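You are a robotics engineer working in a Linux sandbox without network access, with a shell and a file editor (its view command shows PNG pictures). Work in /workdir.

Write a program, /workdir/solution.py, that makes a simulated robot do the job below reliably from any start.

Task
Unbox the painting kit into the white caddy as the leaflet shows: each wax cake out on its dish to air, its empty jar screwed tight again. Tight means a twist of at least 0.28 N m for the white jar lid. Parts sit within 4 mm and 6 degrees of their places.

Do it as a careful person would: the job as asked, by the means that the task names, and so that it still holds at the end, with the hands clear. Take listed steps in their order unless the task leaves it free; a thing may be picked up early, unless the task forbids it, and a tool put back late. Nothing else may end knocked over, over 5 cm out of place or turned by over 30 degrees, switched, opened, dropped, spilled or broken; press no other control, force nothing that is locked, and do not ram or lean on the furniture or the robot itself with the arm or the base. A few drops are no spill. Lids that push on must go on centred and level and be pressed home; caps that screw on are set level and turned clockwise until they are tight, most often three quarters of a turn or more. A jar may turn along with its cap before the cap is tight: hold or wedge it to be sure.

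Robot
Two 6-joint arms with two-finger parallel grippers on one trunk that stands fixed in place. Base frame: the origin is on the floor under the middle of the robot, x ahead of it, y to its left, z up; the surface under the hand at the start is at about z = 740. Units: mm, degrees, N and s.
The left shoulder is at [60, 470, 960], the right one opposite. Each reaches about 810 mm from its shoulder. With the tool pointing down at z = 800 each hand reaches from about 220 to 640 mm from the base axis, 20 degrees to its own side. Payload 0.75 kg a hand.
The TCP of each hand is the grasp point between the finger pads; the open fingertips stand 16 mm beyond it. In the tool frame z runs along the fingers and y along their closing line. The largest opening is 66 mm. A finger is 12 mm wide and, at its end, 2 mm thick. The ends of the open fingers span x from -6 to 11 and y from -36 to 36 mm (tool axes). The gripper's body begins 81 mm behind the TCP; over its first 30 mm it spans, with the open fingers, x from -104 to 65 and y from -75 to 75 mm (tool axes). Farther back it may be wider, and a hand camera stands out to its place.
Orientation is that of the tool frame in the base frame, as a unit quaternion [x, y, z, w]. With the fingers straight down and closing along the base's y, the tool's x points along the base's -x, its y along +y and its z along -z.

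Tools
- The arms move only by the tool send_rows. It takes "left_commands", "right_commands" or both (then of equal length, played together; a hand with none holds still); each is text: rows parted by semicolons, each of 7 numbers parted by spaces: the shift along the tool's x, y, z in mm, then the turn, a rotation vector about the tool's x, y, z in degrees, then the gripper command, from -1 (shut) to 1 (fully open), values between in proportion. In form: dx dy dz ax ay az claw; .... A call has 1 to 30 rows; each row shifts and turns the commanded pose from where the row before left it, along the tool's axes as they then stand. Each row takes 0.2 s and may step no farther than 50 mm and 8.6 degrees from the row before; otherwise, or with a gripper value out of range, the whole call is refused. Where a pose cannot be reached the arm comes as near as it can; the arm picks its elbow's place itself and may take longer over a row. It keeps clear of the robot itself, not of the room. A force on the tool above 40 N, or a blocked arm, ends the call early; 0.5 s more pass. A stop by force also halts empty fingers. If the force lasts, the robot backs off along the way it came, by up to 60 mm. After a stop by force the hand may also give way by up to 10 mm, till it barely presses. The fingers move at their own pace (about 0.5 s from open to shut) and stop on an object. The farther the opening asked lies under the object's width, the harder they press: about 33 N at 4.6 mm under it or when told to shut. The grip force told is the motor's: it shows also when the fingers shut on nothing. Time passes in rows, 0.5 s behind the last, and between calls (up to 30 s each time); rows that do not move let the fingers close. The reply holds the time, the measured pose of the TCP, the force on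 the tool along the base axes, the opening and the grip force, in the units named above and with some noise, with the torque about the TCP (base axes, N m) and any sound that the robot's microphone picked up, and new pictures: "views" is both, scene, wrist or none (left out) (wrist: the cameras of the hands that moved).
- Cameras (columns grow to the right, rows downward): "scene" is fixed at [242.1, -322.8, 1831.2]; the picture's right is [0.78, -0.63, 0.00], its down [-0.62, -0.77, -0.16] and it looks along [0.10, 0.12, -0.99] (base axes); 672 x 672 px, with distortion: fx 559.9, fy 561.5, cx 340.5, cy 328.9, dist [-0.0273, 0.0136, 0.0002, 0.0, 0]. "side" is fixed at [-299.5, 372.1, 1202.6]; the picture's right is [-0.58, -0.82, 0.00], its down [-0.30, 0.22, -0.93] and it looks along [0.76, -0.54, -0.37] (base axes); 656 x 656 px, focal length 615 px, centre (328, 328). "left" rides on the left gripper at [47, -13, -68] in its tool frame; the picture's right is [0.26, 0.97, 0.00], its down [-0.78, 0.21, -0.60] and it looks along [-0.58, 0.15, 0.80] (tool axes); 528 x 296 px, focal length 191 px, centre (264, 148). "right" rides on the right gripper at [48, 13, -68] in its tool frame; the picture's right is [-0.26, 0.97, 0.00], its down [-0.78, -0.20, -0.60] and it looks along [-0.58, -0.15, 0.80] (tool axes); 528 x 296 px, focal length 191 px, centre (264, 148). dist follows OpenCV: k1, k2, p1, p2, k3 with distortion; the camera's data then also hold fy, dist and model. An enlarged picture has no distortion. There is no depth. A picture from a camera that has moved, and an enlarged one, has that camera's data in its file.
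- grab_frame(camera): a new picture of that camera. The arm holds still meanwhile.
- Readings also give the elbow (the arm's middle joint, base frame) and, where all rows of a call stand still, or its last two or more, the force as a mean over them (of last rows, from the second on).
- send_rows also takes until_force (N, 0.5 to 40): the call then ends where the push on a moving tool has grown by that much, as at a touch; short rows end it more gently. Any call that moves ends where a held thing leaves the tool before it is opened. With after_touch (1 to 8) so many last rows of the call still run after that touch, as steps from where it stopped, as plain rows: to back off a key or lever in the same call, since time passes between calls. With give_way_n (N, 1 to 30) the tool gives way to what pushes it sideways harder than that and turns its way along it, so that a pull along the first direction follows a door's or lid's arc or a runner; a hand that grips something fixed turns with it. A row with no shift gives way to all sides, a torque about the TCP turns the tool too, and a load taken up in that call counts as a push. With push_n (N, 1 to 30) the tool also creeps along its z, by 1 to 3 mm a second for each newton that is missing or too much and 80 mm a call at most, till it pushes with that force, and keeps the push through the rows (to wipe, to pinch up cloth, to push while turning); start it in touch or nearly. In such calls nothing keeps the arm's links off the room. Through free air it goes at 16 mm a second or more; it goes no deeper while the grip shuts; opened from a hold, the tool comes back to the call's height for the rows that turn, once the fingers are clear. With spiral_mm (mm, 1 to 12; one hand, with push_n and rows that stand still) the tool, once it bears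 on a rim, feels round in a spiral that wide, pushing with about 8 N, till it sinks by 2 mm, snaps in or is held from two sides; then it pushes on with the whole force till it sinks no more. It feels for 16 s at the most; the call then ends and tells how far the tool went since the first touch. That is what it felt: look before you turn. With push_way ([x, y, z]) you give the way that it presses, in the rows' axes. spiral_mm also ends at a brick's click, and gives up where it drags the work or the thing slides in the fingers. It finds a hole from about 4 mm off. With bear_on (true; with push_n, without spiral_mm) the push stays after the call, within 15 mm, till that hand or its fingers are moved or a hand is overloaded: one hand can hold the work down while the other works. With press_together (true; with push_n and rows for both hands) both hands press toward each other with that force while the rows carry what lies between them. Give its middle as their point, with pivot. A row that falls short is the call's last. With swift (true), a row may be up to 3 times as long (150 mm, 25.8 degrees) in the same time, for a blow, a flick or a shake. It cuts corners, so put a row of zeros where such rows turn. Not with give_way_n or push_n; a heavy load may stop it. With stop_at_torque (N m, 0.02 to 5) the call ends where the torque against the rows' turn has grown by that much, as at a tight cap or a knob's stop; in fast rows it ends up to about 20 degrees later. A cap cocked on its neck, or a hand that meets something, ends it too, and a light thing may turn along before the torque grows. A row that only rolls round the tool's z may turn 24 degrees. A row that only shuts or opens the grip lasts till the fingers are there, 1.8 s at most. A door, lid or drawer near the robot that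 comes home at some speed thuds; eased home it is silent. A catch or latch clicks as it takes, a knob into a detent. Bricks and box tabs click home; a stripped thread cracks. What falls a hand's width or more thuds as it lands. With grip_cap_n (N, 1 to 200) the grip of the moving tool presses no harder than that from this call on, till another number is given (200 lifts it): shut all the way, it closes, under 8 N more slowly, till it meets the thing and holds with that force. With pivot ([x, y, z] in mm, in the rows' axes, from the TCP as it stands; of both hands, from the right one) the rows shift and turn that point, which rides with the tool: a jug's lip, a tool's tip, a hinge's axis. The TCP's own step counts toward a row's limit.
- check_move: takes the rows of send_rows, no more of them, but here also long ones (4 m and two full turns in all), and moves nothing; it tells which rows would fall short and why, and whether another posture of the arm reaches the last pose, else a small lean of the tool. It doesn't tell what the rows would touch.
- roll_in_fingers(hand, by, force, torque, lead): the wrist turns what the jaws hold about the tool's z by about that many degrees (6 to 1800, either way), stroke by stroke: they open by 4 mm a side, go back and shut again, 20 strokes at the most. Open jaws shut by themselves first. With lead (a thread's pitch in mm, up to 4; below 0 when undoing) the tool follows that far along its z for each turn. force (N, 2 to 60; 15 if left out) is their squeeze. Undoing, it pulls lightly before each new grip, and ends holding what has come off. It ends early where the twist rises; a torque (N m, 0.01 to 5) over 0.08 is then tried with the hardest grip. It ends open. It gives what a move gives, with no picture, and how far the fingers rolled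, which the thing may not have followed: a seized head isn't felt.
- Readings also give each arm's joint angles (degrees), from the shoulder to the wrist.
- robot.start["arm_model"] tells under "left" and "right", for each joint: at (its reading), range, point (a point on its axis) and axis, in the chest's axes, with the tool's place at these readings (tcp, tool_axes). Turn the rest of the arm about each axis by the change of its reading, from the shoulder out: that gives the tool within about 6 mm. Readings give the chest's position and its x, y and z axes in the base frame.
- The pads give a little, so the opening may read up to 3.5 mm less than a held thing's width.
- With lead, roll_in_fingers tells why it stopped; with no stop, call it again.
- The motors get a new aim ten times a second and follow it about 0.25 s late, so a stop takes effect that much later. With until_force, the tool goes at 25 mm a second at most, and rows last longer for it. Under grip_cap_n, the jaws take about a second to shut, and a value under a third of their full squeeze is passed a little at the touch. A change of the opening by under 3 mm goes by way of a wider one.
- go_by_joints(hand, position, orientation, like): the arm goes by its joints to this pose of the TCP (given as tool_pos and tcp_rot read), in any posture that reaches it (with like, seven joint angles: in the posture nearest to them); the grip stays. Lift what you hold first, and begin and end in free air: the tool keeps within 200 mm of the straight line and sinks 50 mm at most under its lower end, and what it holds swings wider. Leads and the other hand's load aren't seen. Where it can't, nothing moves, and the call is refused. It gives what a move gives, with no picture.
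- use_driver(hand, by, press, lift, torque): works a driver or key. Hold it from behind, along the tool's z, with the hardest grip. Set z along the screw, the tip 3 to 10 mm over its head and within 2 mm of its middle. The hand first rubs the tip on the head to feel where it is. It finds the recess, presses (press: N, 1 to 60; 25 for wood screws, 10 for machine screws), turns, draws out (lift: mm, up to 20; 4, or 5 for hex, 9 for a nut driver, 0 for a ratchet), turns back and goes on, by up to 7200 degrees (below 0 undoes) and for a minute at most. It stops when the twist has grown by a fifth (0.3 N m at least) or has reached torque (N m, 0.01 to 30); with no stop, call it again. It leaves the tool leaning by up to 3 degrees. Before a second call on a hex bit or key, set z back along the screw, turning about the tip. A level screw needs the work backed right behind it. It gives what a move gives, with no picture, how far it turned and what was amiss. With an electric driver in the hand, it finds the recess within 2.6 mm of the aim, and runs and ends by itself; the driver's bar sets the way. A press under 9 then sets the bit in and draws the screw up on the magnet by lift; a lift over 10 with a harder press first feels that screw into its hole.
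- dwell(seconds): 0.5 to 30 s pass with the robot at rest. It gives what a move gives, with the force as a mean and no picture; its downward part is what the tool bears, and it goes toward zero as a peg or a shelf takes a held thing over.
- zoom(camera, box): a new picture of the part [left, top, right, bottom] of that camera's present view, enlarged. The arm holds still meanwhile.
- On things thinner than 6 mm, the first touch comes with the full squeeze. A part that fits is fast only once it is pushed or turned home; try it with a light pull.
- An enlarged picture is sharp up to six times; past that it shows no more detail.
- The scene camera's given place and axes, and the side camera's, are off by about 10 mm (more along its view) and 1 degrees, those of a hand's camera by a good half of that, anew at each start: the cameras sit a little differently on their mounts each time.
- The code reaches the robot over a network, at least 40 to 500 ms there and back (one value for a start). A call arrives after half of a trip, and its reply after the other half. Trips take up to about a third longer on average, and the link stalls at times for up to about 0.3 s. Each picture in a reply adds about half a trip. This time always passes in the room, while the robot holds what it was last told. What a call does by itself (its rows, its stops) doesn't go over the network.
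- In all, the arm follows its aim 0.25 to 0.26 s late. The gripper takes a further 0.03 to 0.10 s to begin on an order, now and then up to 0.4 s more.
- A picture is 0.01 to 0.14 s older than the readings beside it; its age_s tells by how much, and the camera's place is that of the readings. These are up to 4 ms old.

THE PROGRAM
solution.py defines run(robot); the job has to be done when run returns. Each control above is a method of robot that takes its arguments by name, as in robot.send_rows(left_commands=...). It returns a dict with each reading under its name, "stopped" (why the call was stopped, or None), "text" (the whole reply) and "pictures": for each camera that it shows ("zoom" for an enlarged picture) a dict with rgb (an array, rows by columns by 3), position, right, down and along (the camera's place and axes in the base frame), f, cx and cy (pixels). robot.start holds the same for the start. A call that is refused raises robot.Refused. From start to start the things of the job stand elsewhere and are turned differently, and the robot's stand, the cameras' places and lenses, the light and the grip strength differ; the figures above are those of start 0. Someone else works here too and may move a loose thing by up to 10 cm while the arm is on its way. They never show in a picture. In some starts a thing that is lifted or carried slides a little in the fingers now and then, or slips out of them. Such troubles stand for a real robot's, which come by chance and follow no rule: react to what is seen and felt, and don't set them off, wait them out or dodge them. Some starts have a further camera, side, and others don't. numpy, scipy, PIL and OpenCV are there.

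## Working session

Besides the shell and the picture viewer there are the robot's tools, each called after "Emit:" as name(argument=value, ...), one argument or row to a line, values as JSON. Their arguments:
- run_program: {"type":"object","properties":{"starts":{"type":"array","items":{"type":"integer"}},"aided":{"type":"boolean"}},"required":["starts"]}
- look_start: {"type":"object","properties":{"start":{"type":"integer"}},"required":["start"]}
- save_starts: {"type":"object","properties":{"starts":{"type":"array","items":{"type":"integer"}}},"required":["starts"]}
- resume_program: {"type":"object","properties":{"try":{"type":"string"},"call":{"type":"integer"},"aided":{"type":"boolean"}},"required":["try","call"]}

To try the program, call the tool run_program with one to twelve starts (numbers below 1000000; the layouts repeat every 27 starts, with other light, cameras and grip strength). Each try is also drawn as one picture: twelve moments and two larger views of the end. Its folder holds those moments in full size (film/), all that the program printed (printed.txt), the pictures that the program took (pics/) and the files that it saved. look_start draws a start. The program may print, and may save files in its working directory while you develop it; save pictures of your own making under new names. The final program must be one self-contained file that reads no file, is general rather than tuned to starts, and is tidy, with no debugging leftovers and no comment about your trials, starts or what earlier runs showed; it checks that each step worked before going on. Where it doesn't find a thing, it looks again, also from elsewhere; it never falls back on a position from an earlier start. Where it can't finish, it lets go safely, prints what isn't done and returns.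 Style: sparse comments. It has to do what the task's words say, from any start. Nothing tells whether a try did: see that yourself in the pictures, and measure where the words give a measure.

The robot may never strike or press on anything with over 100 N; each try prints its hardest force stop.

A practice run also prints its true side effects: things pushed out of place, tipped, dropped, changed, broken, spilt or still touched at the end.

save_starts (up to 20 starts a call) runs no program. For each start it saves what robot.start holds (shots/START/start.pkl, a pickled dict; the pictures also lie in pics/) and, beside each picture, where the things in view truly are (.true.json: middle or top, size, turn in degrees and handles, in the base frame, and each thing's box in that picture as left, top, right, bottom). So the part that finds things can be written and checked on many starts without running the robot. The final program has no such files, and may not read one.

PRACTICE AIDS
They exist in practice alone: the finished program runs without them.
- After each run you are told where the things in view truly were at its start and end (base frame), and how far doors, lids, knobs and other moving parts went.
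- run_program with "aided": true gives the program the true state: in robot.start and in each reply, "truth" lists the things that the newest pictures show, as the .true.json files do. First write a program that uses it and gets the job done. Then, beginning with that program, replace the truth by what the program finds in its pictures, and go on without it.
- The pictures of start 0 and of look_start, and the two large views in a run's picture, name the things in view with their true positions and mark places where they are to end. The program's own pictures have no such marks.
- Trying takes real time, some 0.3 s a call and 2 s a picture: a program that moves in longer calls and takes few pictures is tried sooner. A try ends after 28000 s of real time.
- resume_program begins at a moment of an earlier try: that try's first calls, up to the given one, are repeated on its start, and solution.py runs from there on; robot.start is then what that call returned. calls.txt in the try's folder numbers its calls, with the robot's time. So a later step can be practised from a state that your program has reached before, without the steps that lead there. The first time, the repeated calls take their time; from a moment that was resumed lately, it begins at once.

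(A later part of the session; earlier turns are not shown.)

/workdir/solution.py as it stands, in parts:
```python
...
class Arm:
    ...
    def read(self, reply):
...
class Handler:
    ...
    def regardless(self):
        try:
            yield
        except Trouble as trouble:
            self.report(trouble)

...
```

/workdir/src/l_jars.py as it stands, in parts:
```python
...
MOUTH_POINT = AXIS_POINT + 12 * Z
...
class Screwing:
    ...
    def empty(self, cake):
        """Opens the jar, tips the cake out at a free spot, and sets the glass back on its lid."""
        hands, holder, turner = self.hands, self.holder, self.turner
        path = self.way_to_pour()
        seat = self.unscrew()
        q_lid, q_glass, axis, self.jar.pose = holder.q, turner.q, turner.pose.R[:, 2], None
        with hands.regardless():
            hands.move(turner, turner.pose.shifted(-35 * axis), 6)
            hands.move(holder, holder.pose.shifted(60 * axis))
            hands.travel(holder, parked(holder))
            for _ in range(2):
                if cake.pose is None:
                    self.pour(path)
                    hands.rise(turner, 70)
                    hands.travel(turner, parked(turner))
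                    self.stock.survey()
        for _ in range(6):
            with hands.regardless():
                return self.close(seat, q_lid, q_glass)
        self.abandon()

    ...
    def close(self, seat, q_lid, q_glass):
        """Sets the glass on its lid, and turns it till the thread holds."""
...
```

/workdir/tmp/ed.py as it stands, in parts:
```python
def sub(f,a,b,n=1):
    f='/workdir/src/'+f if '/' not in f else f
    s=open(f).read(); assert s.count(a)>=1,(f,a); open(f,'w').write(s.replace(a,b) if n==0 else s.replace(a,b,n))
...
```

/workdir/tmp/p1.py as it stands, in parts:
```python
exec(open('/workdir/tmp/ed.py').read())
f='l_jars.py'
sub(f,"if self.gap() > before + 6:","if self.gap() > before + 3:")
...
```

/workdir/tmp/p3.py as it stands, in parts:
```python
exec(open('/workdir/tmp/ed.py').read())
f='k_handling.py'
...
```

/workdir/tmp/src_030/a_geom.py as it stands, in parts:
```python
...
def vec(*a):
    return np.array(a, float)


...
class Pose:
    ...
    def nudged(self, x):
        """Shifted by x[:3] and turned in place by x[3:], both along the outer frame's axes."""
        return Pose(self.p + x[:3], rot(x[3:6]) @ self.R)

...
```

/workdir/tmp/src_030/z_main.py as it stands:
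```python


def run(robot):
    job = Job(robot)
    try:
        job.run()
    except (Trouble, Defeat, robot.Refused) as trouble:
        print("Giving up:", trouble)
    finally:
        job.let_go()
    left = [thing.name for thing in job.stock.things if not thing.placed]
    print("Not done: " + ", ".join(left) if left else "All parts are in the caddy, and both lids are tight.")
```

Emit:
run_program(
  starts=[54,55,56,57,61],
  aided=true,
)

```text
start 54: the program ran to its end; ended at 733 s after 495 calls; force stops 0; side effects: none; picture: runs/032_start54/film.png
truly, at the start (base frame, mm): wax jar middle [391.0, 209.0, 767.0], turned -45.0 degrees; pink wax cake middle [365.0, 175.0, 758.0], turned -90.0 degrees; lilac sorting tray middle [423.0, 80.0, 761.0], turned -116.0 degrees; pink placing pen middle [427.0, -382.0, 778.0], turned 90.0 degrees; pink drill tube middle [551.0, -584.0, 767.0], turned 128.0 degrees; wax jar middle [339.0, 264.0, 754.0], turned -142.0 degrees; blue wax cake middle [365.0, 79.0, 758.0], turned -90.0 degrees; lilac sorting tray middle [521.0, 135.0, 761.0], turned -79.0 degrees; blue placing pen middle [427.0, -492.0, 778.0], turned 90.0 degrees; blue drill tube middle [478.0, -346.0, 780.0], turned 7.0 degrees; guarded tweezers middle [427.0, -437.0, 774.0], turned 90.0 degrees; white jar lid middle [391.0, 209.0, 778.0], turned -45.0 degrees; white jar lid middle [339.0, 264.0, 765.0], turned -142.0 degrees; unboxing project board middle [445.0, -155.0, 744.0], turned -90.0 degrees; white desk caddy middle [470.0, -155.0, 775.0], turned -90.0 degrees; purple kit carton middle [445.0, 127.0, 759.0], turned -90.0 degrees
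truly, at the end (base frame, mm): wax jar middle [391.0, 209.0, 767.0], turned -45.0 degrees; pink wax cake middle [365.0, 175.0, 758.0], turned -90.0 degrees; lilac sorting tray middle [423.0, 80.0, 761.0], turned -117.0 degrees; pink placing pen middle [427.0, -382.0, 778.0], turned 90.0 degrees; pink drill tube middle [551.0, -584.0, 767.0], turned 128.0 degrees; wax jar middle [359.0, 129.0, 767.0], turned 114.0 degrees; blue wax cake middle [365.0, 79.0, 758.0], turned -90.0 degrees; lilac sorting tray middle [521.0, 135.0, 761.0], turned -79.0 degrees; blue placing pen middle [427.0, -492.0, 778.0], turned 90.0 degrees; blue drill tube middle [478.0, -346.0, 780.0], turned 7.0 degrees; guarded tweezers middle [427.0, -437.0, 774.0], turned 90.0 degrees; white jar lid middle [391.0, 209.0, 778.0], turned -45.0 degrees; white jar lid middle [359.0, 129.0, 778.0], turned -77.0 degrees; purple kit carton middle [445.0, 127.0, 759.0], turned -90.0 degrees; unboxing project board middle [445.0, -155.0, 744.0], turned -90.0 degrees; white desk caddy middle [470.0, -155.0, 775.0], turned -90.0 degrees

start 55: the program ran to its end; ended at 750 s after 499 calls; force stops 0; side effects: none; picture: runs/032_start55/film.png
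truly, at the start (base frame, mm): wax jar middle [289.0, 363.0, 758.0], turned 166.0 degrees; pink wax cake middle [315.0, 275.0, 758.0], turned -90.0 degrees; lilac sorting tray middle [400.0, 227.0, 761.0], turned -90.0 degrees; pink placing pen middle [377.0, -283.0, 778.0], turned 90.0 degrees; pink drill tube middle [261.0, -146.0, 776.0], turned -9.0 degrees; wax jar middle [320.0, 230.0, 767.0], turned 66.0 degrees; blue wax cake middle [315.0, 179.0, 758.0], turned -90.0 degrees; lilac sorting tray middle [480.0, 227.0, 761.0], turned -90.0 degrees; blue placing pen middle [377.0, -393.0, 778.0], turned 90.0 degrees; blue drill tube middle [552.0, -431.0, 776.0], turned -156.0 degrees; guarded tweezers middle [377.0, -337.0, 774.0], turned 90.0 degrees; white jar lid middle [289.0, 366.0, 769.0], turned 166.0 degrees; white jar lid middle [320.0, 230.0, 778.0], turned 66.0 degrees; white desk caddy middle [420.0, -55.0, 775.0], turned -90.0 degrees; unboxing project board middle [395.0, -55.0, 744.0], turned -90.0 degrees; purple kit carton middle [395.0, 227.0, 759.0], turned -90.0 degrees
truly, at the end (base frame, mm): wax jar middle [289.0, 363.0, 758.0], turned 166.0 degrees; pink wax cake middle [315.0, 275.0, 758.0], turned -90.0 degrees; lilac sorting tray middle [400.0, 227.0, 761.0], turned -90.0 degrees; pink placing pen middle [377.0, -283.0, 778.0], turned 90.0 degrees; pink drill tube middle [261.0, -146.0, 776.0], turned -9.0 degrees; wax jar middle [283.0, -24.0, 763.0], turned 157.0 degrees; blue wax cake middle [315.0, 179.0, 758.0], turned -90.0 degrees; lilac sorting tray middle [480.0, 227.0, 761.0], turned -90.0 degrees; blue placing pen middle [377.0, -393.0, 778.0], turned 90.0 degrees; blue drill tube middle [552.0, -431.0, 776.0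], turned -156.0 degrees; guarded tweezers middle [377.0, -337.0, 774.0], turned 90.0 degrees; white jar lid middle [289.0, 366.0, 769.0], turned 166.0 degrees; white jar lid middle [283.0, -24.0, 774.0], turned -27.0 degrees; unboxing project board middle [395.0, -55.0, 744.0], turned -90.0 degrees; white desk caddy middle [420.0, -55.0, 775.0], turned -90.0 degrees; purple kit carton middle [395.0, 227.0, 759.0], turned -90.0 degrees

start 56: the program ran to its end; ended at 918 s after 526 calls; force stops 0; side effects: wax jar blue is still touched; wax lid blue is still touched; picture: runs/032_start56/film.png
truly, at the start (base frame, mm): wax jar middle [321.0, 178.0, 767.0], turned 61.0 degrees; pink wax cake middle [315.0, 275.0, 758.0], turned -90.0 degrees; lilac sorting tray middle [415.0, 168.0, 761.0], turned 90.0 degrees; pink placing pen middle [377.0, -283.0, 778.0], turned 90.0 degrees; pink drill tube middle [545.0, -215.0, 776.0], turned 161.0 degrees; wax jar middle [291.0, 36.0, 763.0], turned -109.0 degrees; blue wax cake middle [320.0, 178.0, 762.0], turned -18.0 degrees; lilac sorting tray middle [492.0, 243.0, 761.0], turned 78.0 degrees; blue placing pen middle [377.0, -393.0, 778.0], turned 90.0 degrees; blue drill tube middle [569.0, -342.0, 767.0], turned -141.0 degrees; guarded tweezers middle [377.0, -337.0, 774.0], turned 90.0 degrees; white jar lid middle [321.0, 178.0, 778.0], turned 61.0 degrees; white jar lid middle [291.0, 36.0, 774.0], turned -109.0 degrees; purple kit carton middle [395.0, 227.0, 759.0], turned -90.0 degrees; white desk caddy middle [420.0, -55.0, 775.0], turned -90.0 degrees; unboxing project board middle [395.0, -55.0, 744.0], turned -90.0 degrees
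truly, at the end (base frame, mm): wax jar middle [321.0, 178.0, 767.0], turned 61.0 degrees; pink wax cake middle [315.0, 275.0, 758.0], turned -90.0 degrees; lilac sorting tray middle [415.0, 168.0, 761.0], turned 90.0 degrees; pink placing pen middle [377.0, -283.0, 778.0], turned 90.0 degrees; pink drill tube middle [545.0, -215.0, 776.0], turned 161.0 degrees; wax jar middle [288.0, 65.0, 1107.0], turned -13.0 degrees; blue wax cake middle [320.0, 178.0, 762.0], turned -18.0 degrees; lilac sorting tray middle [492.0, 243.0, 761.0], turned 78.0 degrees; blue placing pen middle [377.0, -393.0, 778.0], turned 90.0 degrees; blue drill tube middle [569.0, -342.0, 767.0], turned -141.0 degrees; guarded tweezers middle [377.0, -337.0, 774.0], turned 90.0 degrees; white jar lid middle [321.0, 178.0, 778.0], turned 61.0 degrees; white jar lid middle [288.0, 78.0, 1113.0], turned 167.0 degrees; white desk caddy middle [420.0, -55.0, 775.0], turned -90.0 degrees; unboxing project board middle [395.0, -55.0, 744.0], turned -90.0 degrees; purple kit carton middle [395.0, 227.0, 759.0], turned -90.0 degrees

start 57: the program ran to its end; ended at 707 s after 481 calls; force stops 0; side effects: none; picture: runs/032_start57/film.png
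truly, at the start (base frame, mm): wax jar middle [290.0, 34.0, 763.0], turned 143.0 degrees; pink wax cake middle [316.0, 276.0, 758.0], turned -95.0 degrees; lilac sorting tray middle [401.0, 227.0, 761.0], turned -90.0 degrees; pink placing pen middle [377.0, -282.0, 778.0], turned 90.0 degrees; pink drill tube middle [553.0, -431.0, 776.0], turned 84.0 degrees; wax jar middle [340.0, 254.0, 773.0], turned -126.0 degrees; blue wax cake middle [315.0, 179.0, 758.0], turned -90.0 degrees; lilac sorting tray middle [480.0, 227.0, 761.0], turned -90.0 degrees; blue placing pen middle [377.0, -392.0, 778.0], turned 90.0 degrees; blue drill tube middle [383.0, -429.0, 780.0], turned -61.0 degrees; guarded tweezers middle [377.0, -337.0, 774.0], turned 90.0 degrees; white jar lid middle [290.0, 34.0, 774.0], turned 143.0 degrees; white jar lid middle [344.0, 244.0, 775.0], turned -126.0 degrees; purple kit carton middle [395.0, 227.0, 759.0], turned -90.0 degrees; white desk caddy middle [420.0, -55.0, 775.0], turned -90.0 degrees; unboxing project board middle [395.0, -55.0, 744.0], turned -90.0 degrees
truly, at the end (base frame, mm): wax jar middle [282.0, -176.0, 763.0], turned 137.0 degrees; pink wax cake middle [316.0, 276.0, 758.0], turned -95.0 degrees; lilac sorting tray middle [401.0, 227.0, 761.0], turned -90.0 degrees; pink placing pen middle [377.0, -282.0, 778.0], turned 90.0 degrees; pink drill tube middle [553.0, -431.0, 776.0], turned 84.0 degrees; wax jar middle [340.0, 254.0, 773.0], turned -126.0 degrees; blue wax cake middle [315.0, 179.0, 758.0], turned -90.0 degrees; lilac sorting tray middle [480.0, 227.0, 761.0], turned -90.0 degrees; blue placing pen middle [377.0, -392.0, 778.0], turned 90.0 degrees; blue drill tube middle [383.0, -429.0, 780.0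], turned -61.0 degrees; guarded tweezers middle [377.0, -337.0, 774.0], turned 90.0 degrees; white jar lid middle [282.0, -176.0, 774.0], turned -77.0 degrees; white jar lid middle [344.0, 244.0, 775.0], turned -126.0 degrees; unboxing project board middle [395.0, -55.0, 744.0], turned -90.0 degrees; upturned carton top middle [395.0, -337.0, 763.0], turned -90.0 degrees; white desk caddy middle [420.0, -55.0, 775.0], turned -90.0 degrees

start 61: the program ran to its end; ended at 771 s after 494 calls; force stops 0; side effects: none; picture: runs/032_start61/film.png
truly, at the start (base frame, mm): wax jar middle [348.0, 364.0, 754.0], turned 162.0 degrees; pink wax cake middle [365.0, 275.0, 758.0], turned -90.0 degrees; lilac sorting tray middle [450.0, 227.0, 761.0], turned -90.0 degrees; pink placing pen middle [427.0, -283.0, 778.0], turned 90.0 degrees; pink drill tube middle [600.0, -406.0, 776.0], turned 84.0 degrees; wax jar middle [332.0, 236.0, 767.0], turned 141.0 degrees; blue wax cake middle [365.0, 179.0, 758.0], turned -90.0 degrees; lilac sorting tray middle [531.0, 282.0, 761.0], turned 73.0 degrees; blue placing pen middle [427.0, -393.0, 778.0], turned 90.0 degrees; blue drill tube middle [405.0, -496.0, 752.0], turned 178.0 degrees; guarded tweezers middle [427.0, -337.0, 774.0], turned 90.0 degrees; white jar lid middle [348.0, 364.0, 765.0], turned 162.0 degrees; white jar lid middle [332.0, 236.0, 778.0], turned 141.0 degrees; purple kit carton middle [445.0, 227.0, 759.0], turned -90.0 degrees; unboxing project board middle [445.0, -55.0, 744.0], turned -90.0 degrees; white desk caddy middle [470.0, -55.0, 775.0], turned -90.0 degrees
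truly, at the end (base frame, mm): wax jar middle [333.0, 4.0, 763.0], turned -106.0 degrees; pink wax cake middle [365.0, 275.0, 758.0], turned -90.0 degrees; lilac sorting tray middle [450.0, 227.0, 761.0], turned -90.0 degrees; pink placing pen middle [427.0, -283.0, 778.0], turned 90.0 degrees; pink drill tube middle [600.0, -406.0, 776.0], turned 84.0 degrees; wax jar middle [332.0, 236.0, 767.0], turned 141.0 degrees; blue wax cake middle [365.0, 179.0, 758.0], turned -90.0 degrees; lilac sorting tray middle [531.0, 282.0, 761.0], turned 73.0 degrees; blue placing pen middle [427.0, -393.0, 778.0], turned 90.0 degrees; blue drill tube middle [405.0, -496.0, 752.0], turned 178.0 degrees; guarded tweezers middle [427.0, -337.0, 774.0], turned 90.0 degrees; white jar lid middle [333.0, 4.0, 774.0], turned 78.0 degrees; white jar lid middle [332.0, 236.0, 778.0], turned 141.0 degrees; unboxing project board middle [445.0, -55.0, 744.0], turned -90.0 degrees; white desk caddy middle [470.0, -55.0, 775.0], turned -90.0 degrees; purple kit carton middle [445.0, 227.0, 759.0], turned -90.0 degrees
```

```bash
cd /workdir; for s in 54 55 57 61; do echo == $s; grep -h "TROUBLE\|FAILED\|CRASH\|^END\|^   !" runs/032_start$s/out.txt | cut -c1-100; grep "engage" runs/032_start$s/out.txt | awk '{printf "%s n=%d; ", $2, (NF-2)/3}'; echo; grep "screw" runs/032_start$s/out.txt | cut -c1-230 | head -2; done; echo; grep -v "settle\|  grip\|  look" runs/032_start56/out.txt | tail -42 | cut -c1-330
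```

```text
== 54
TROUBLE 35 Replan the jar is not where it was thought to be
END
True n=11; True n=12; True n=12; 
  screw 160 q5 162.4 rel [-0.09 -0.23  3.07] 9 8 6 2 5 6 6 7 6 3 7 5 7 4 6 5 5 7 7 6 3 7 5 5 4 6 7 6 3 6 5 4 6 6 4 3 4 5 6 2 7 2 4 0 5 4 4 4 2 6 5 4 4 4
  screw 182 q5 -136.5 rel [-1.72 -1.69  1.25] 20 29
== 55
END
True n=13; True n=13; True n=14; 
  screw 153 q5 162.1 rel [-0.97 -0.35  2.29] 2 4 3 2 2 1 2 3 6 4 6 4 4 6 5 4 5 6 3 7 3 3 4 6 4 6 4 8 5 6 4 2 4 8 3 3 4 5 2 7 4 2 7 5 6 4 5 5 5 6 2 6 3 8
  screw 177 q5 -138.1 rel [ 0.41 -0.65  0.66] 21 28
== 57
END
True n=16; True n=11; True n=10; 
  screw 154 q5 -166.6 rel [ 0.57 -2.09  1.76] -1 4 4 5 2 2 3 2 0 0 2 5 4 3 1 4 3 6 5 4 5 4 2 5 4 5 5 5 4 4 6 5 5 5 6 6 6 3 1 7 3 2 6 5 4 7 4 4 7 3 6 6 5 4 5
  screw 174 q5 144.6 rel [0.26 0.73 0.65] 27
== 61
END
True n=17; True n=12; True n=19; 
  screw 157 q5 161.7 rel [-0.13  0.78  2.86] 1 2 2 1 0 1 3 4 5 2 6 3 7 8 6 8 6 6 7 8 5 9 5 5 5 6 7 5 3 0 3 5 0 2 1 0 1 4 4 7 5 4 5 7 5 6 5 8 7 8 4 3 7 7
  screw 177 q5 -136.9 rel [-2.   -0.08  0.15] 21 29

  roll 304 [-322.8    7.5] q5 -162.3 tw -0.02 w 56.2 rel [  1.18  -0.73 -28.09] F [-3.  -2.9  0.4]
  strain False w 36.6 [(-161.1, -0.04, 0.04), (-160.1, 0.07, 0.06), (-157.9, 0.1, 0.06), (-155.9, 0.1, 0.05), (-153.9, 0.03, 0.07), (-152.0, 0.13, 0.09), (-150.3, 0.16, 0.1), (-148.7, 0.16, 0.1), (-146.7, 0.18, 0.15)]
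  screw 316 q5 -142.7 rel [ 0.35 -0.76  0.26] 24
  strain False w 36.3 [(-140.8, 0.02, 0.04), (-140.3, 0.17, 0.13), (-139.0, 0.24, 0.17), (-137.3, 0.29, 0.24), (-136.3, 0.28, 0.2), (-135.4, 0.32, 0.26), (-134.5, 0.34, 0.28), (-134.2, 0.34, 0.25), (-133.5, 0.4, 0.24), (-132.9, 0.41, 0.28), (-132.3, 0.38, 0.29), (-131.4, 0.38, 0.32), (-130.8, 0.41, 0.34), (-130.2, 0.39, 0.29), (
  screw 334 q5 -126.7 rel [ 0.01 -1.37  1.15]
  strain True w 36.3 [(-125.9, 0.02, 0.04), (-125.5, 0.21, 0.13), (-124.5, 0.33, 0.2), (-124.1, 0.37, 0.29), (-123.7, 0.43, 0.31), (-122.7, 0.44, 0.32), (-122.1, 0.45, 0.33), (-122.1, 0.4, 0.33), (-121.3, 0.44, 0.36), (-121.3, 0.44, 0.37)]
CLOSED 347
  hold q 0.85 shown 0.72 d [ 0.03 -0.   -0.05 -0.   -0.01 -0.  ] w 41.4 [-133.79  126.46 1106.72] tilt 62.2 err [0.22 1.13 2.02] true tilt 61 yaw -76.0
CYCLE 2 350
  roll 352 [282.    7.5] q5 162.1 tw 0.02 w 56.2 rel [  0.27  -0.31 -28.25] F [-1.8 -3.4  0.8]
  gap 355 0.1 [-2.8 -4.7  0.2] [-0.1  1.4 -0.3]
  roll 356 [-20.   2.] q5 144.6 tw -0.08 w 36.3 rel [-0.77 -0.1  -0.31] F [-2.9 -5.4 -0.3]
  roll 358 [-306.6    7. ] q5 -162.1 tw -0.05 w 36.3 rel [-0.54 -1.31 -2.9 ] F [-2.4 -2.9  1.7]
  gap 358 2.9 [-2.4 -2.9  1.7] [ 0.2 -0.3 -1.5]
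  gap 358 2.9 [-2.4 -2.9  1.7] [ 0.2 -0.3 -1.5]
  gap 359 3.1 [ 3.  17.2  2.2] [-1.3 -9.9 -4.6]
  hold q 0.87 shown 0.72 d [-0.05 -0.01 -0.03 -0.01  0.   -0.  ] w 41.4 [-134.95  124.87 1106.87] tilt 62.2 err [1.05 3.54 3.17] true tilt 62 yaw -27.0
  roll 365 [325.4   7.5] q5 161.4 tw -0.0 w 56.2 rel [  2.91   0.1  -28.48] F [-1.4 -2.2  0.9]
  gap 370 -1.1 [-0.8 -3.7 -0.5] [0.3 0.  0.4]
  roll 371 [-20.   2.] q5 143.1 tw -0.04 w 36.6 rel [-1.18  0.62  0.82] F [-0.5 -1.5  0.7]
  roll 373 [-305.1    7. ] q5 -162.5 tw -0.02 w 36.6 rel [-1.29 -0.86 -3.96] F [-3.6 -2.2  0.4]
  gap 373 4.0 [-3.6 -2.2  0.4] [ 0.6 -0.3  0.3]
  gap 373 4.0 [-3.6 -2.2  0.4] [ 0.6 -0.3  0.3]
  gap 374 16.7 [ 2.2  3.3 -2. ] [0.4 0.2 0.1]
  engage True (-1.4 -1.7 -16.3) (-1.3 -0.9 -14.9) (-0.6 -0.4 -13.0) (-1.3 -0.4 -11.0) (-0.8 0.8 -9.3) (-0.4 1.2 -7.9) (1.6 0.4 -5.9) (0.3 0.2 -5.8) (0.2 0.4 -5.6) (0.3 -0.1 -5.5) (0.1 0.1 -5.4) (0.0 0.1 -5.5) (0.1 0.0 -5.3) (0.1 0.1 -5.3) (0.3 -0.1 -5.0) (0.2 -0.4 -5.1) (0.4 -0.3 -5.2) (-0.9 -0.3 -2.5) (-1.0 -0.5 -1.4) (-0.5 -0.
  screw 430 q5 -8.7 rel [ 1.41 -1.62  2.7 ] 5 7 2 5 7 4 7 3 5 5 6 7 8 6 9 3 3 6 5 1 4 2 4 4 6 43
  roll 431 [-161.3    7. ] q5 -169.9 tw -0.02 w 36.3 rel [-1.9  -1.24  1.55] F [-2.4 -4.2  1.4]
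TROUBLE 431 Trouble the lid's thread did not catch squarely
  engage True (-0.1 0.3 -16.5) (-0.5 0.4 -16.5) (-0.6 -1.4 -14.0) (0.2 0.3 -12.5) (0.8 -1.0 -10.7) (-2.4 -0.8 -10.2) (0.0 -0.9 -7.2) (2.6 -0.1 -5.6) (-0.2 0.6 -5.4) (0.0 0.5 -5.1) (-0.0 0.7 -5.1) (-0.1 0.6 -5.2) (-0.1 0.0 -4.5) (-0.1 -0.1 -4.3) (0.1 0.1 -3.5) (-0.0 -0.1 -2.2) (-1.0 0.1 0.8)
  screw 452 q5 -139.0 rel [-1.96 -1.98  1.33] 5 6 5 24
  roll 453 [-31.   7.] q5 -169.4 tw 0.02 w 36.3 rel [-2.21 -1.25  0.74] F [-2.2 -4.   0.7]
TROUBLE 453 Trouble the lid's thread did not catch squarely
  engage True (-0.5 -0.5 -17.9) (0.6 -0.2 -16.0) (-0.0 0.8 -14.7) (-0.5 1.6 -13.2) (-0.9 -0.6 -12.0) (0.5 0.5 -10.0) (0.9 -0.3 -7.5) (-0.1 -0.1 -7.2) (1.1 -0.0 -5.9) (0.1 0.5 -5.4) (-0.8 0.5 -5.0) (-0.7 0.5 -4.9) (-0.6 0.3 -4.2) (-0.5 0.3 -4.1) (-0.5 -0.2 -3.8) (-0.4 -0.1 -3.6) (-0.2 -0.3 -3.8) (-0.3 -0.2 -3.5) (-0.7 0.2 -2.3) (
  screw 499 q5 -7.4 rel [ 2.24 -1.53  2.73] 6 4 5 4 6 2 5 5 3 2 5 5 5 4 5 3 3 6 8 4 4 6 5 7 3 31
  roll 500 [-162.6    7. ] q5 -169.8 tw 0.03 w 36.3 rel [-1.21 -0.88  0.78] F [-0.1 -1.6 -1.4]
TROUBLE 500 Trouble the lid's thread did not catch squarely
  engage True (-0.6 0.1 -19.9) (1.9 0.6 -18.8) (0.5 -1.4 -16.4) (-0.7 -0.9 -16.2) (0.3 0.3 -14.3) (0.8 1.2 -12.2) (0.7 -1.0 -9.7) (-1.4 -0.7 -8.3) (0.7 -0.9 -6.3) (1.4 -0.7 -5.6) (1.1 -0.9 -5.3) (1.4 -0.7 -5.7) (1.1 -0.6 -5.5) (-1.5 1.3 -5.2) (-0.7 0.7 -5.1) (-0.6 0.6 -5.1) (-0.1 0.2 -5.1) (0.1 -0.2 -5.0) (-0.3 0.0 -3.5) (-0.2 0
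  screw 525 q5 -139.3 rel [-1.93 -1.57  1.33] 4 4 7 24
  roll 526 [-30.7   7. ] q5 -169.3 tw 0.02 w 36.3 rel [-2.12 -1.07  0.75] F [-2.  -2.1  0.5]
TROUBLE 526 Trouble the lid's thread did not catch squarely
FAILED
real 1785.9691455364227
```

```bash
cd /workdir; cat > /tmp/e.py <<'E'
exec(open('/workdir/tmp/ed.py').read())
f='l_jars.py'
sub(f,'''        for _ in range(6):
            with hands.regardless():
                return self.close(seat, q_lid, q_glass)
''','''        for lean in (0, 0), (0, 0), (0, 3), (0, -3), (3, 0), (-3, 0), (0, 0):
            with hands.regardless():
                return self.close(seat * Pose(MOUTH_POINT).nudged(vec(0, 0, 0, *lean, 0)) * Pose(-MOUTH_POINT), q_lid, q_glass)
''')
E
python3 /tmp/e.py; grep -n "def nudged" -A4 src/a_geom.py; ./build.sh src/z_main.py exp/dbg.py exp/full.py; python3 -c "import ast;ast.parse(open('solution.py').read())"; cat src/j_survey.py
```

```text
87:    def nudged(self, x):
88-        """Shifted by x[:3] and turned in place by x[3:], both along the outer frame's axes."""
89-        return Pose(self.p + x[:3], rot(x[3:6]) @ self.R)
90-
91-    def minus(self, other):


# ---------------------------------------------------------------- keeping track of where everything is

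FOREIGN_CELL = 4.0
ZONE = np.mgrid[-225:226:2.5, -480:481:2.5, BOARD:BOARD + 1].reshape(3, -1).T


def misplacement(thing, pose, goal):
    """How far a part is from a goal: sideways, in height, and in angle."""
    turn = abs(wrap(heading(goal.R.T @ pose.R[:, 0]), thing.period)) if thing.period else 0.0
    at = Z * (thing.sink - thing.half)
    return vec(norm((pose(at) - goal(at))[:2]), abs(pose.p[2] - goal.p[2]), max(angle(pose.R[:, 2], Z), turn))


class Inventory:
    def __init__(self, rig):
        self.rig, self.overhead = rig, Overhead(rig)
        self.things = [Cake("pink"), Cake("blue"), Jar(), Jar(), Tray(), Tray(), Tube("pink"), Tube("blue"),
                       Pen("pink"), Pen("blue"), Tweezers()]
        self.planner, self.zone, self.decoys = Planner(rig, self.things), ZONE, []

    def note(self, thing, sighting):
        thing.pose, thing.level = sighting.pose, sighting.level

    def lose(self, thing):
        """Takes a part as missing, and the place where it seemed to be as one that may deceive."""
        self.decoys.append((thing.name, thing.pose.p))
        thing.pose, thing.placed = None, False

    def places_near(self, point, reach):
        return self.zone[np.linalg.norm((self.zone - point)[:, :2], axis=1) < reach]

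    def is_home(self, thing):
        limits = 3, 2.5, 7 if thing.long else 4
        at_goal = any((misplacement(thing, thing.pose, goal) < limits).all() for goal in thing.goals(self.rig.site))
        return at_goal and (not isinstance(thing, Jar) or thing.tight)

    def shows_caddy(self, view, share):
        edges = self.rig.site.edges(view, ["caddy"], 4)
        weight, seen = match_edges(view, edges, 1.5)[2:] if len(edges) else (np.zeros(0), np.zeros(0))
        return (weight > 0.3).sum() > max(share * seen.sum(), 25)

    def caddy_stands(self, view):
        """Whether the caddy is still where it is believed to be, by a hand's view or else from above."""
        return self.shows_caddy(view, 0.65) or self.shows_caddy(self.overhead.close_up(self.rig.site.poses["caddy"](DECK * Z), 170), 0.28)

    def look(self, arm):
        """A view of the hand's camera, placed by the fixtures."""
        bodies = [t.body(arm.pose * arm.hold if t is arm.load else None) for t in self.things if t.pose is not None]
        self.rig.site.clutter = sum(bodies, Solids())
        return arm.look()

    def finder(self, view, point, *without):
        finder = Finder(view, self.rig.site, point)
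        for thing in self.things:
            if thing.pose is not None and thing not in without and norm(thing.pose.p - point) < norm(view.pose.p - point) + 100:
                finder.add(thing)
        return finder

    def recheck(self, thing, view, doubt=1.5):
        """Fits a part where it is believed to be; in its hole, a long part may lean a little."""
        slack = (doubt, 0.5, 0.5, 1.5 * doubt) if thing.level else (1.5 * doubt, 2.5, 3, 4)
        around, starts, sunk = self.planner.obstacles(thing), [thing.pose], thing.sink > 20 and self.is_home(thing)
        if sunk and thing.long:
            slack, mouth = (doubt, 0.5, 1.2, 3), Pose(thing.pose(Z * (thing.sink - thing.half)))
            starts += [mouth.nudged(np.r_[0, 0, 0, 3 * flat(a)]) * mouth.inv() * thing.pose for a in range(0, 360, 90)]
        best = max((Sighting(thing, view, around, s, spread_of(thing, s.R, *slack), 2 * doubt, thing.level) for s in starts),
                   key=lambda s: s.evidence + 2 * (s.start is thing.pose))
        if sunk and thing.colour and (best.quality > 0.45 or (best.shown < 0.3 and best.tint > 0.7)):
            best.quality = max(best.quality, 0.8)
        return best

    def seek(self, thing, view, reach):
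        """The best fit of a part within reach of where it is believed to be."""
        best = self.recheck(thing, view)
        if best.quality > 0.75 and best.level:
            return best
        finder, axis, found = self.finder(view, thing.pose.p, thing), thing.pose.R[:, 2], []
        if not best.level and not finder.is_propped(thing, best.pose):
            best.quality, best.evidence = best.quality - 0.25, 0.6 * best.evidence
        if best.quality > 0.75:
            return best
        lean = min(thing.leans, key=lambda a: abs(a - angle(axis, Z)))
        for a in {lean, 180 - lean} & set(thing.leans):
            R = swing(axis, about_z(heading(axis)) @ about_y(a) @ Z) @ thing.pose.R
            found.append(finder.sight(thing, Pose(finder.resting(thing, thing.pose.p, R)[0], R), True, 6))
        if not thing.level:
            found.append(finder.sight(thing, thing.pose, False, 6))
        if max(s.quality for s in found + [best]) < 0.65:
            found += finder.find(thing, self.places_near(thing.pose.p, reach), 6)

        def merit(s):
            doubts = thing.level, not finder.is_propped(thing, s.pose), finder.overlap(thing, s.pose) > finder.overlap(thing, thing.pose) + 2.5
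            return s.quality - 0.3 * (s.evidence < 1.15 * best.evidence + 2) - (not s.level) * vec(0.1, 0.25, 0.25) @ doubts

        other = max(found, key=merit)
        return other if merit(other) > best.quality + 0.03 else best

    def review_neighbours(self, thing, view):
        for other in self.things:
            if other is not thing and other.pose is not None and not other.placed and norm(other.pose.p - thing.pose.p) < 90:
                sighting = self.seek(other, view, 15)
                if sighting.quality > 0.6 and sighting.shown > 0.6:
                    self.note(other, sighting)

    def track_fixtures(self, view):
        site = self.rig.site
        for name in ("caddy", "left carton", "right carton"):
            pose = site.poses[name]
            e = site.edges(view, [name]).moved(pose.inv())

            def fit_from(start, reaches):
                return fit_edges(lambda x: [(view, e.moved(pose * planar(*x)), None, True)], start, vec(30, 30, 8), reaches)

            fit = max((fit_from(np.zeros(3), r) for r in ((3, 2, 2), (14, 8, 4, 2, 2))), key=lambda f: f.count)
            if fit.share < 0.6:
                starts = np.mgrid[-96:97:16, -96:97:16, 0:1].reshape(3, -1).T
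                fit = fit_from(max((fit_from(s, (16, 6)) for s in starts), key=lambda f: f.count).x, (16, 12, 8, 4, 2, 2))
            if fit.share > 0.5 and norm(fit.x * (1, 1, 3)) > 0.8:
                site.poses[name] = pose * planar(*fit.x)
                for thing in self.things:
                    if thing.placed and name == "caddy":
                        thing.pose = site.poses[name] * pose.inv() * thing.pose

    def survey(self):
        """Finds every part in the view from above, both arms being parked; gives the sunk parts that do not show well."""
        view, first = self.overhead.mosaic(), self.planner.foreign is None
        if first:
            self.overhead.refine(view)
        self.track_fixtures(view)
        view.caddy, unclear = self.rig.site.poses["caddy"], []
        things = [t for t in self.things if all(t is not arm.load for arm in self.rig.arms.values())]
        for thing in things:
            if thing.pose is not None:
                sighting = self.recheck(thing, view)
                if sighting.quality < 0.5 and sighting.shown > 0.3 or norm(sighting.pose.p - thing.pose.p) > 3:
                    if thing.placed and thing.sink > 20:
                        unclear.append(thing)
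                    else:
                        thing.pose = None
                elif sighting.quality > 0.7 and thing.level and thing.sink < 20:
                    self.note(thing, sighting)
        lost_jars = [t for t in things if isinstance(t, Jar) and t.pose is None]
        for jar in lost_jars:
            jar.tight = all(j.tight for j in lost_jars)
        for thing in things:
            for goal in self.planner.free_goals(thing) if thing.pose is None and not thing.long else ():
                sighting = Sighting(thing, view, self.planner.obstacles(), goal, spread_of(thing, goal.R, 1, 1, 1, 1), 2, True)
                if sighting.quality > 0.6:
                    self.note(thing, sighting)
        finder = self.finder(view, DECK * Z)
        for kind in (Tray, Pen, Tube, Cake, Tweezers, Jar):
            found = {}
            for thing in things:
                if isinstance(thing, kind) and thing.pose is None:
                    if thing.name not in found:
                        found[thing.name] = self.search(finder, thing)
                    if found[thing.name]:
                        self.note(thing, found[thing.name].pop(0))
                        finder.add(thing)
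        for thing in things:
            thing.placed = thing.pose is not None and self.is_home(thing) and (thing.placed or not thing.long)
        self.planner.foreign = self.foreign_map(view, finder.around)
        if first:
            self.zone = ZONE[self.planner.within_foreign(ZONE) < -4]
        return unclear

    def search(self, finder, thing):
        """The believable sightings of a missing part, the best first."""
        twins = [t.pose.p for t in self.things if t.name == thing.name and t.pose is not None]
        found = [s for s in finder.search(thing, self.zone) if all(norm(s.pose.p - p) > 12 for p in twins)]
        for s in found:
            s.quality -= 0.1 * sum(name == thing.name and norm(s.pose.p - p) < 12 for name, p in self.decoys)
        return sorted((s for s in found if s.quality > 0.55), key=lambda s: -s.quality)

    def foreign_map(self, view, known):
        """For each spot round the board, how deep it lies within things that are neither the table nor the kit."""
        grid = np.mgrid[-FIELD[0]:FIELD[0]:FOREIGN_CELL, -FIELD[1]:FIELD[1]:FOREIGN_CELL, TABLE:TABLE + 1].transpose(1, 2, 3, 0)[:, :, 0]
        uv = view.project(grid)
        light = np.log(cv2.GaussianBlur(view.img.mean(2), (0, 0), 1.2) + 10)
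        sharp = cv2.blur((np.hypot(*np.gradient(light)) > 0.022).astype(np.float32), (9, 9))
        odd = (view.sample(uv, sharp) > 0.2) & (grid[..., 0] > -200) & (view.sample(uv, cv2.blur(view.hidden, (25, 25))) == 0)
        odd[odd] = ~known[known.half[:, 2] < 65].hides(grid[odd] + 3 * Z, view.pose.p, -9)
        labels = ndimage.label(ndimage.binary_dilation(odd, iterations=2))[0]
        odd &= np.bincount(labels.ravel())[labels] > 150
        return FOREIGN_CELL * (ndimage.distance_transform_edt(ndimage.distance_transform_edt(~odd) < 16) - 16)
```

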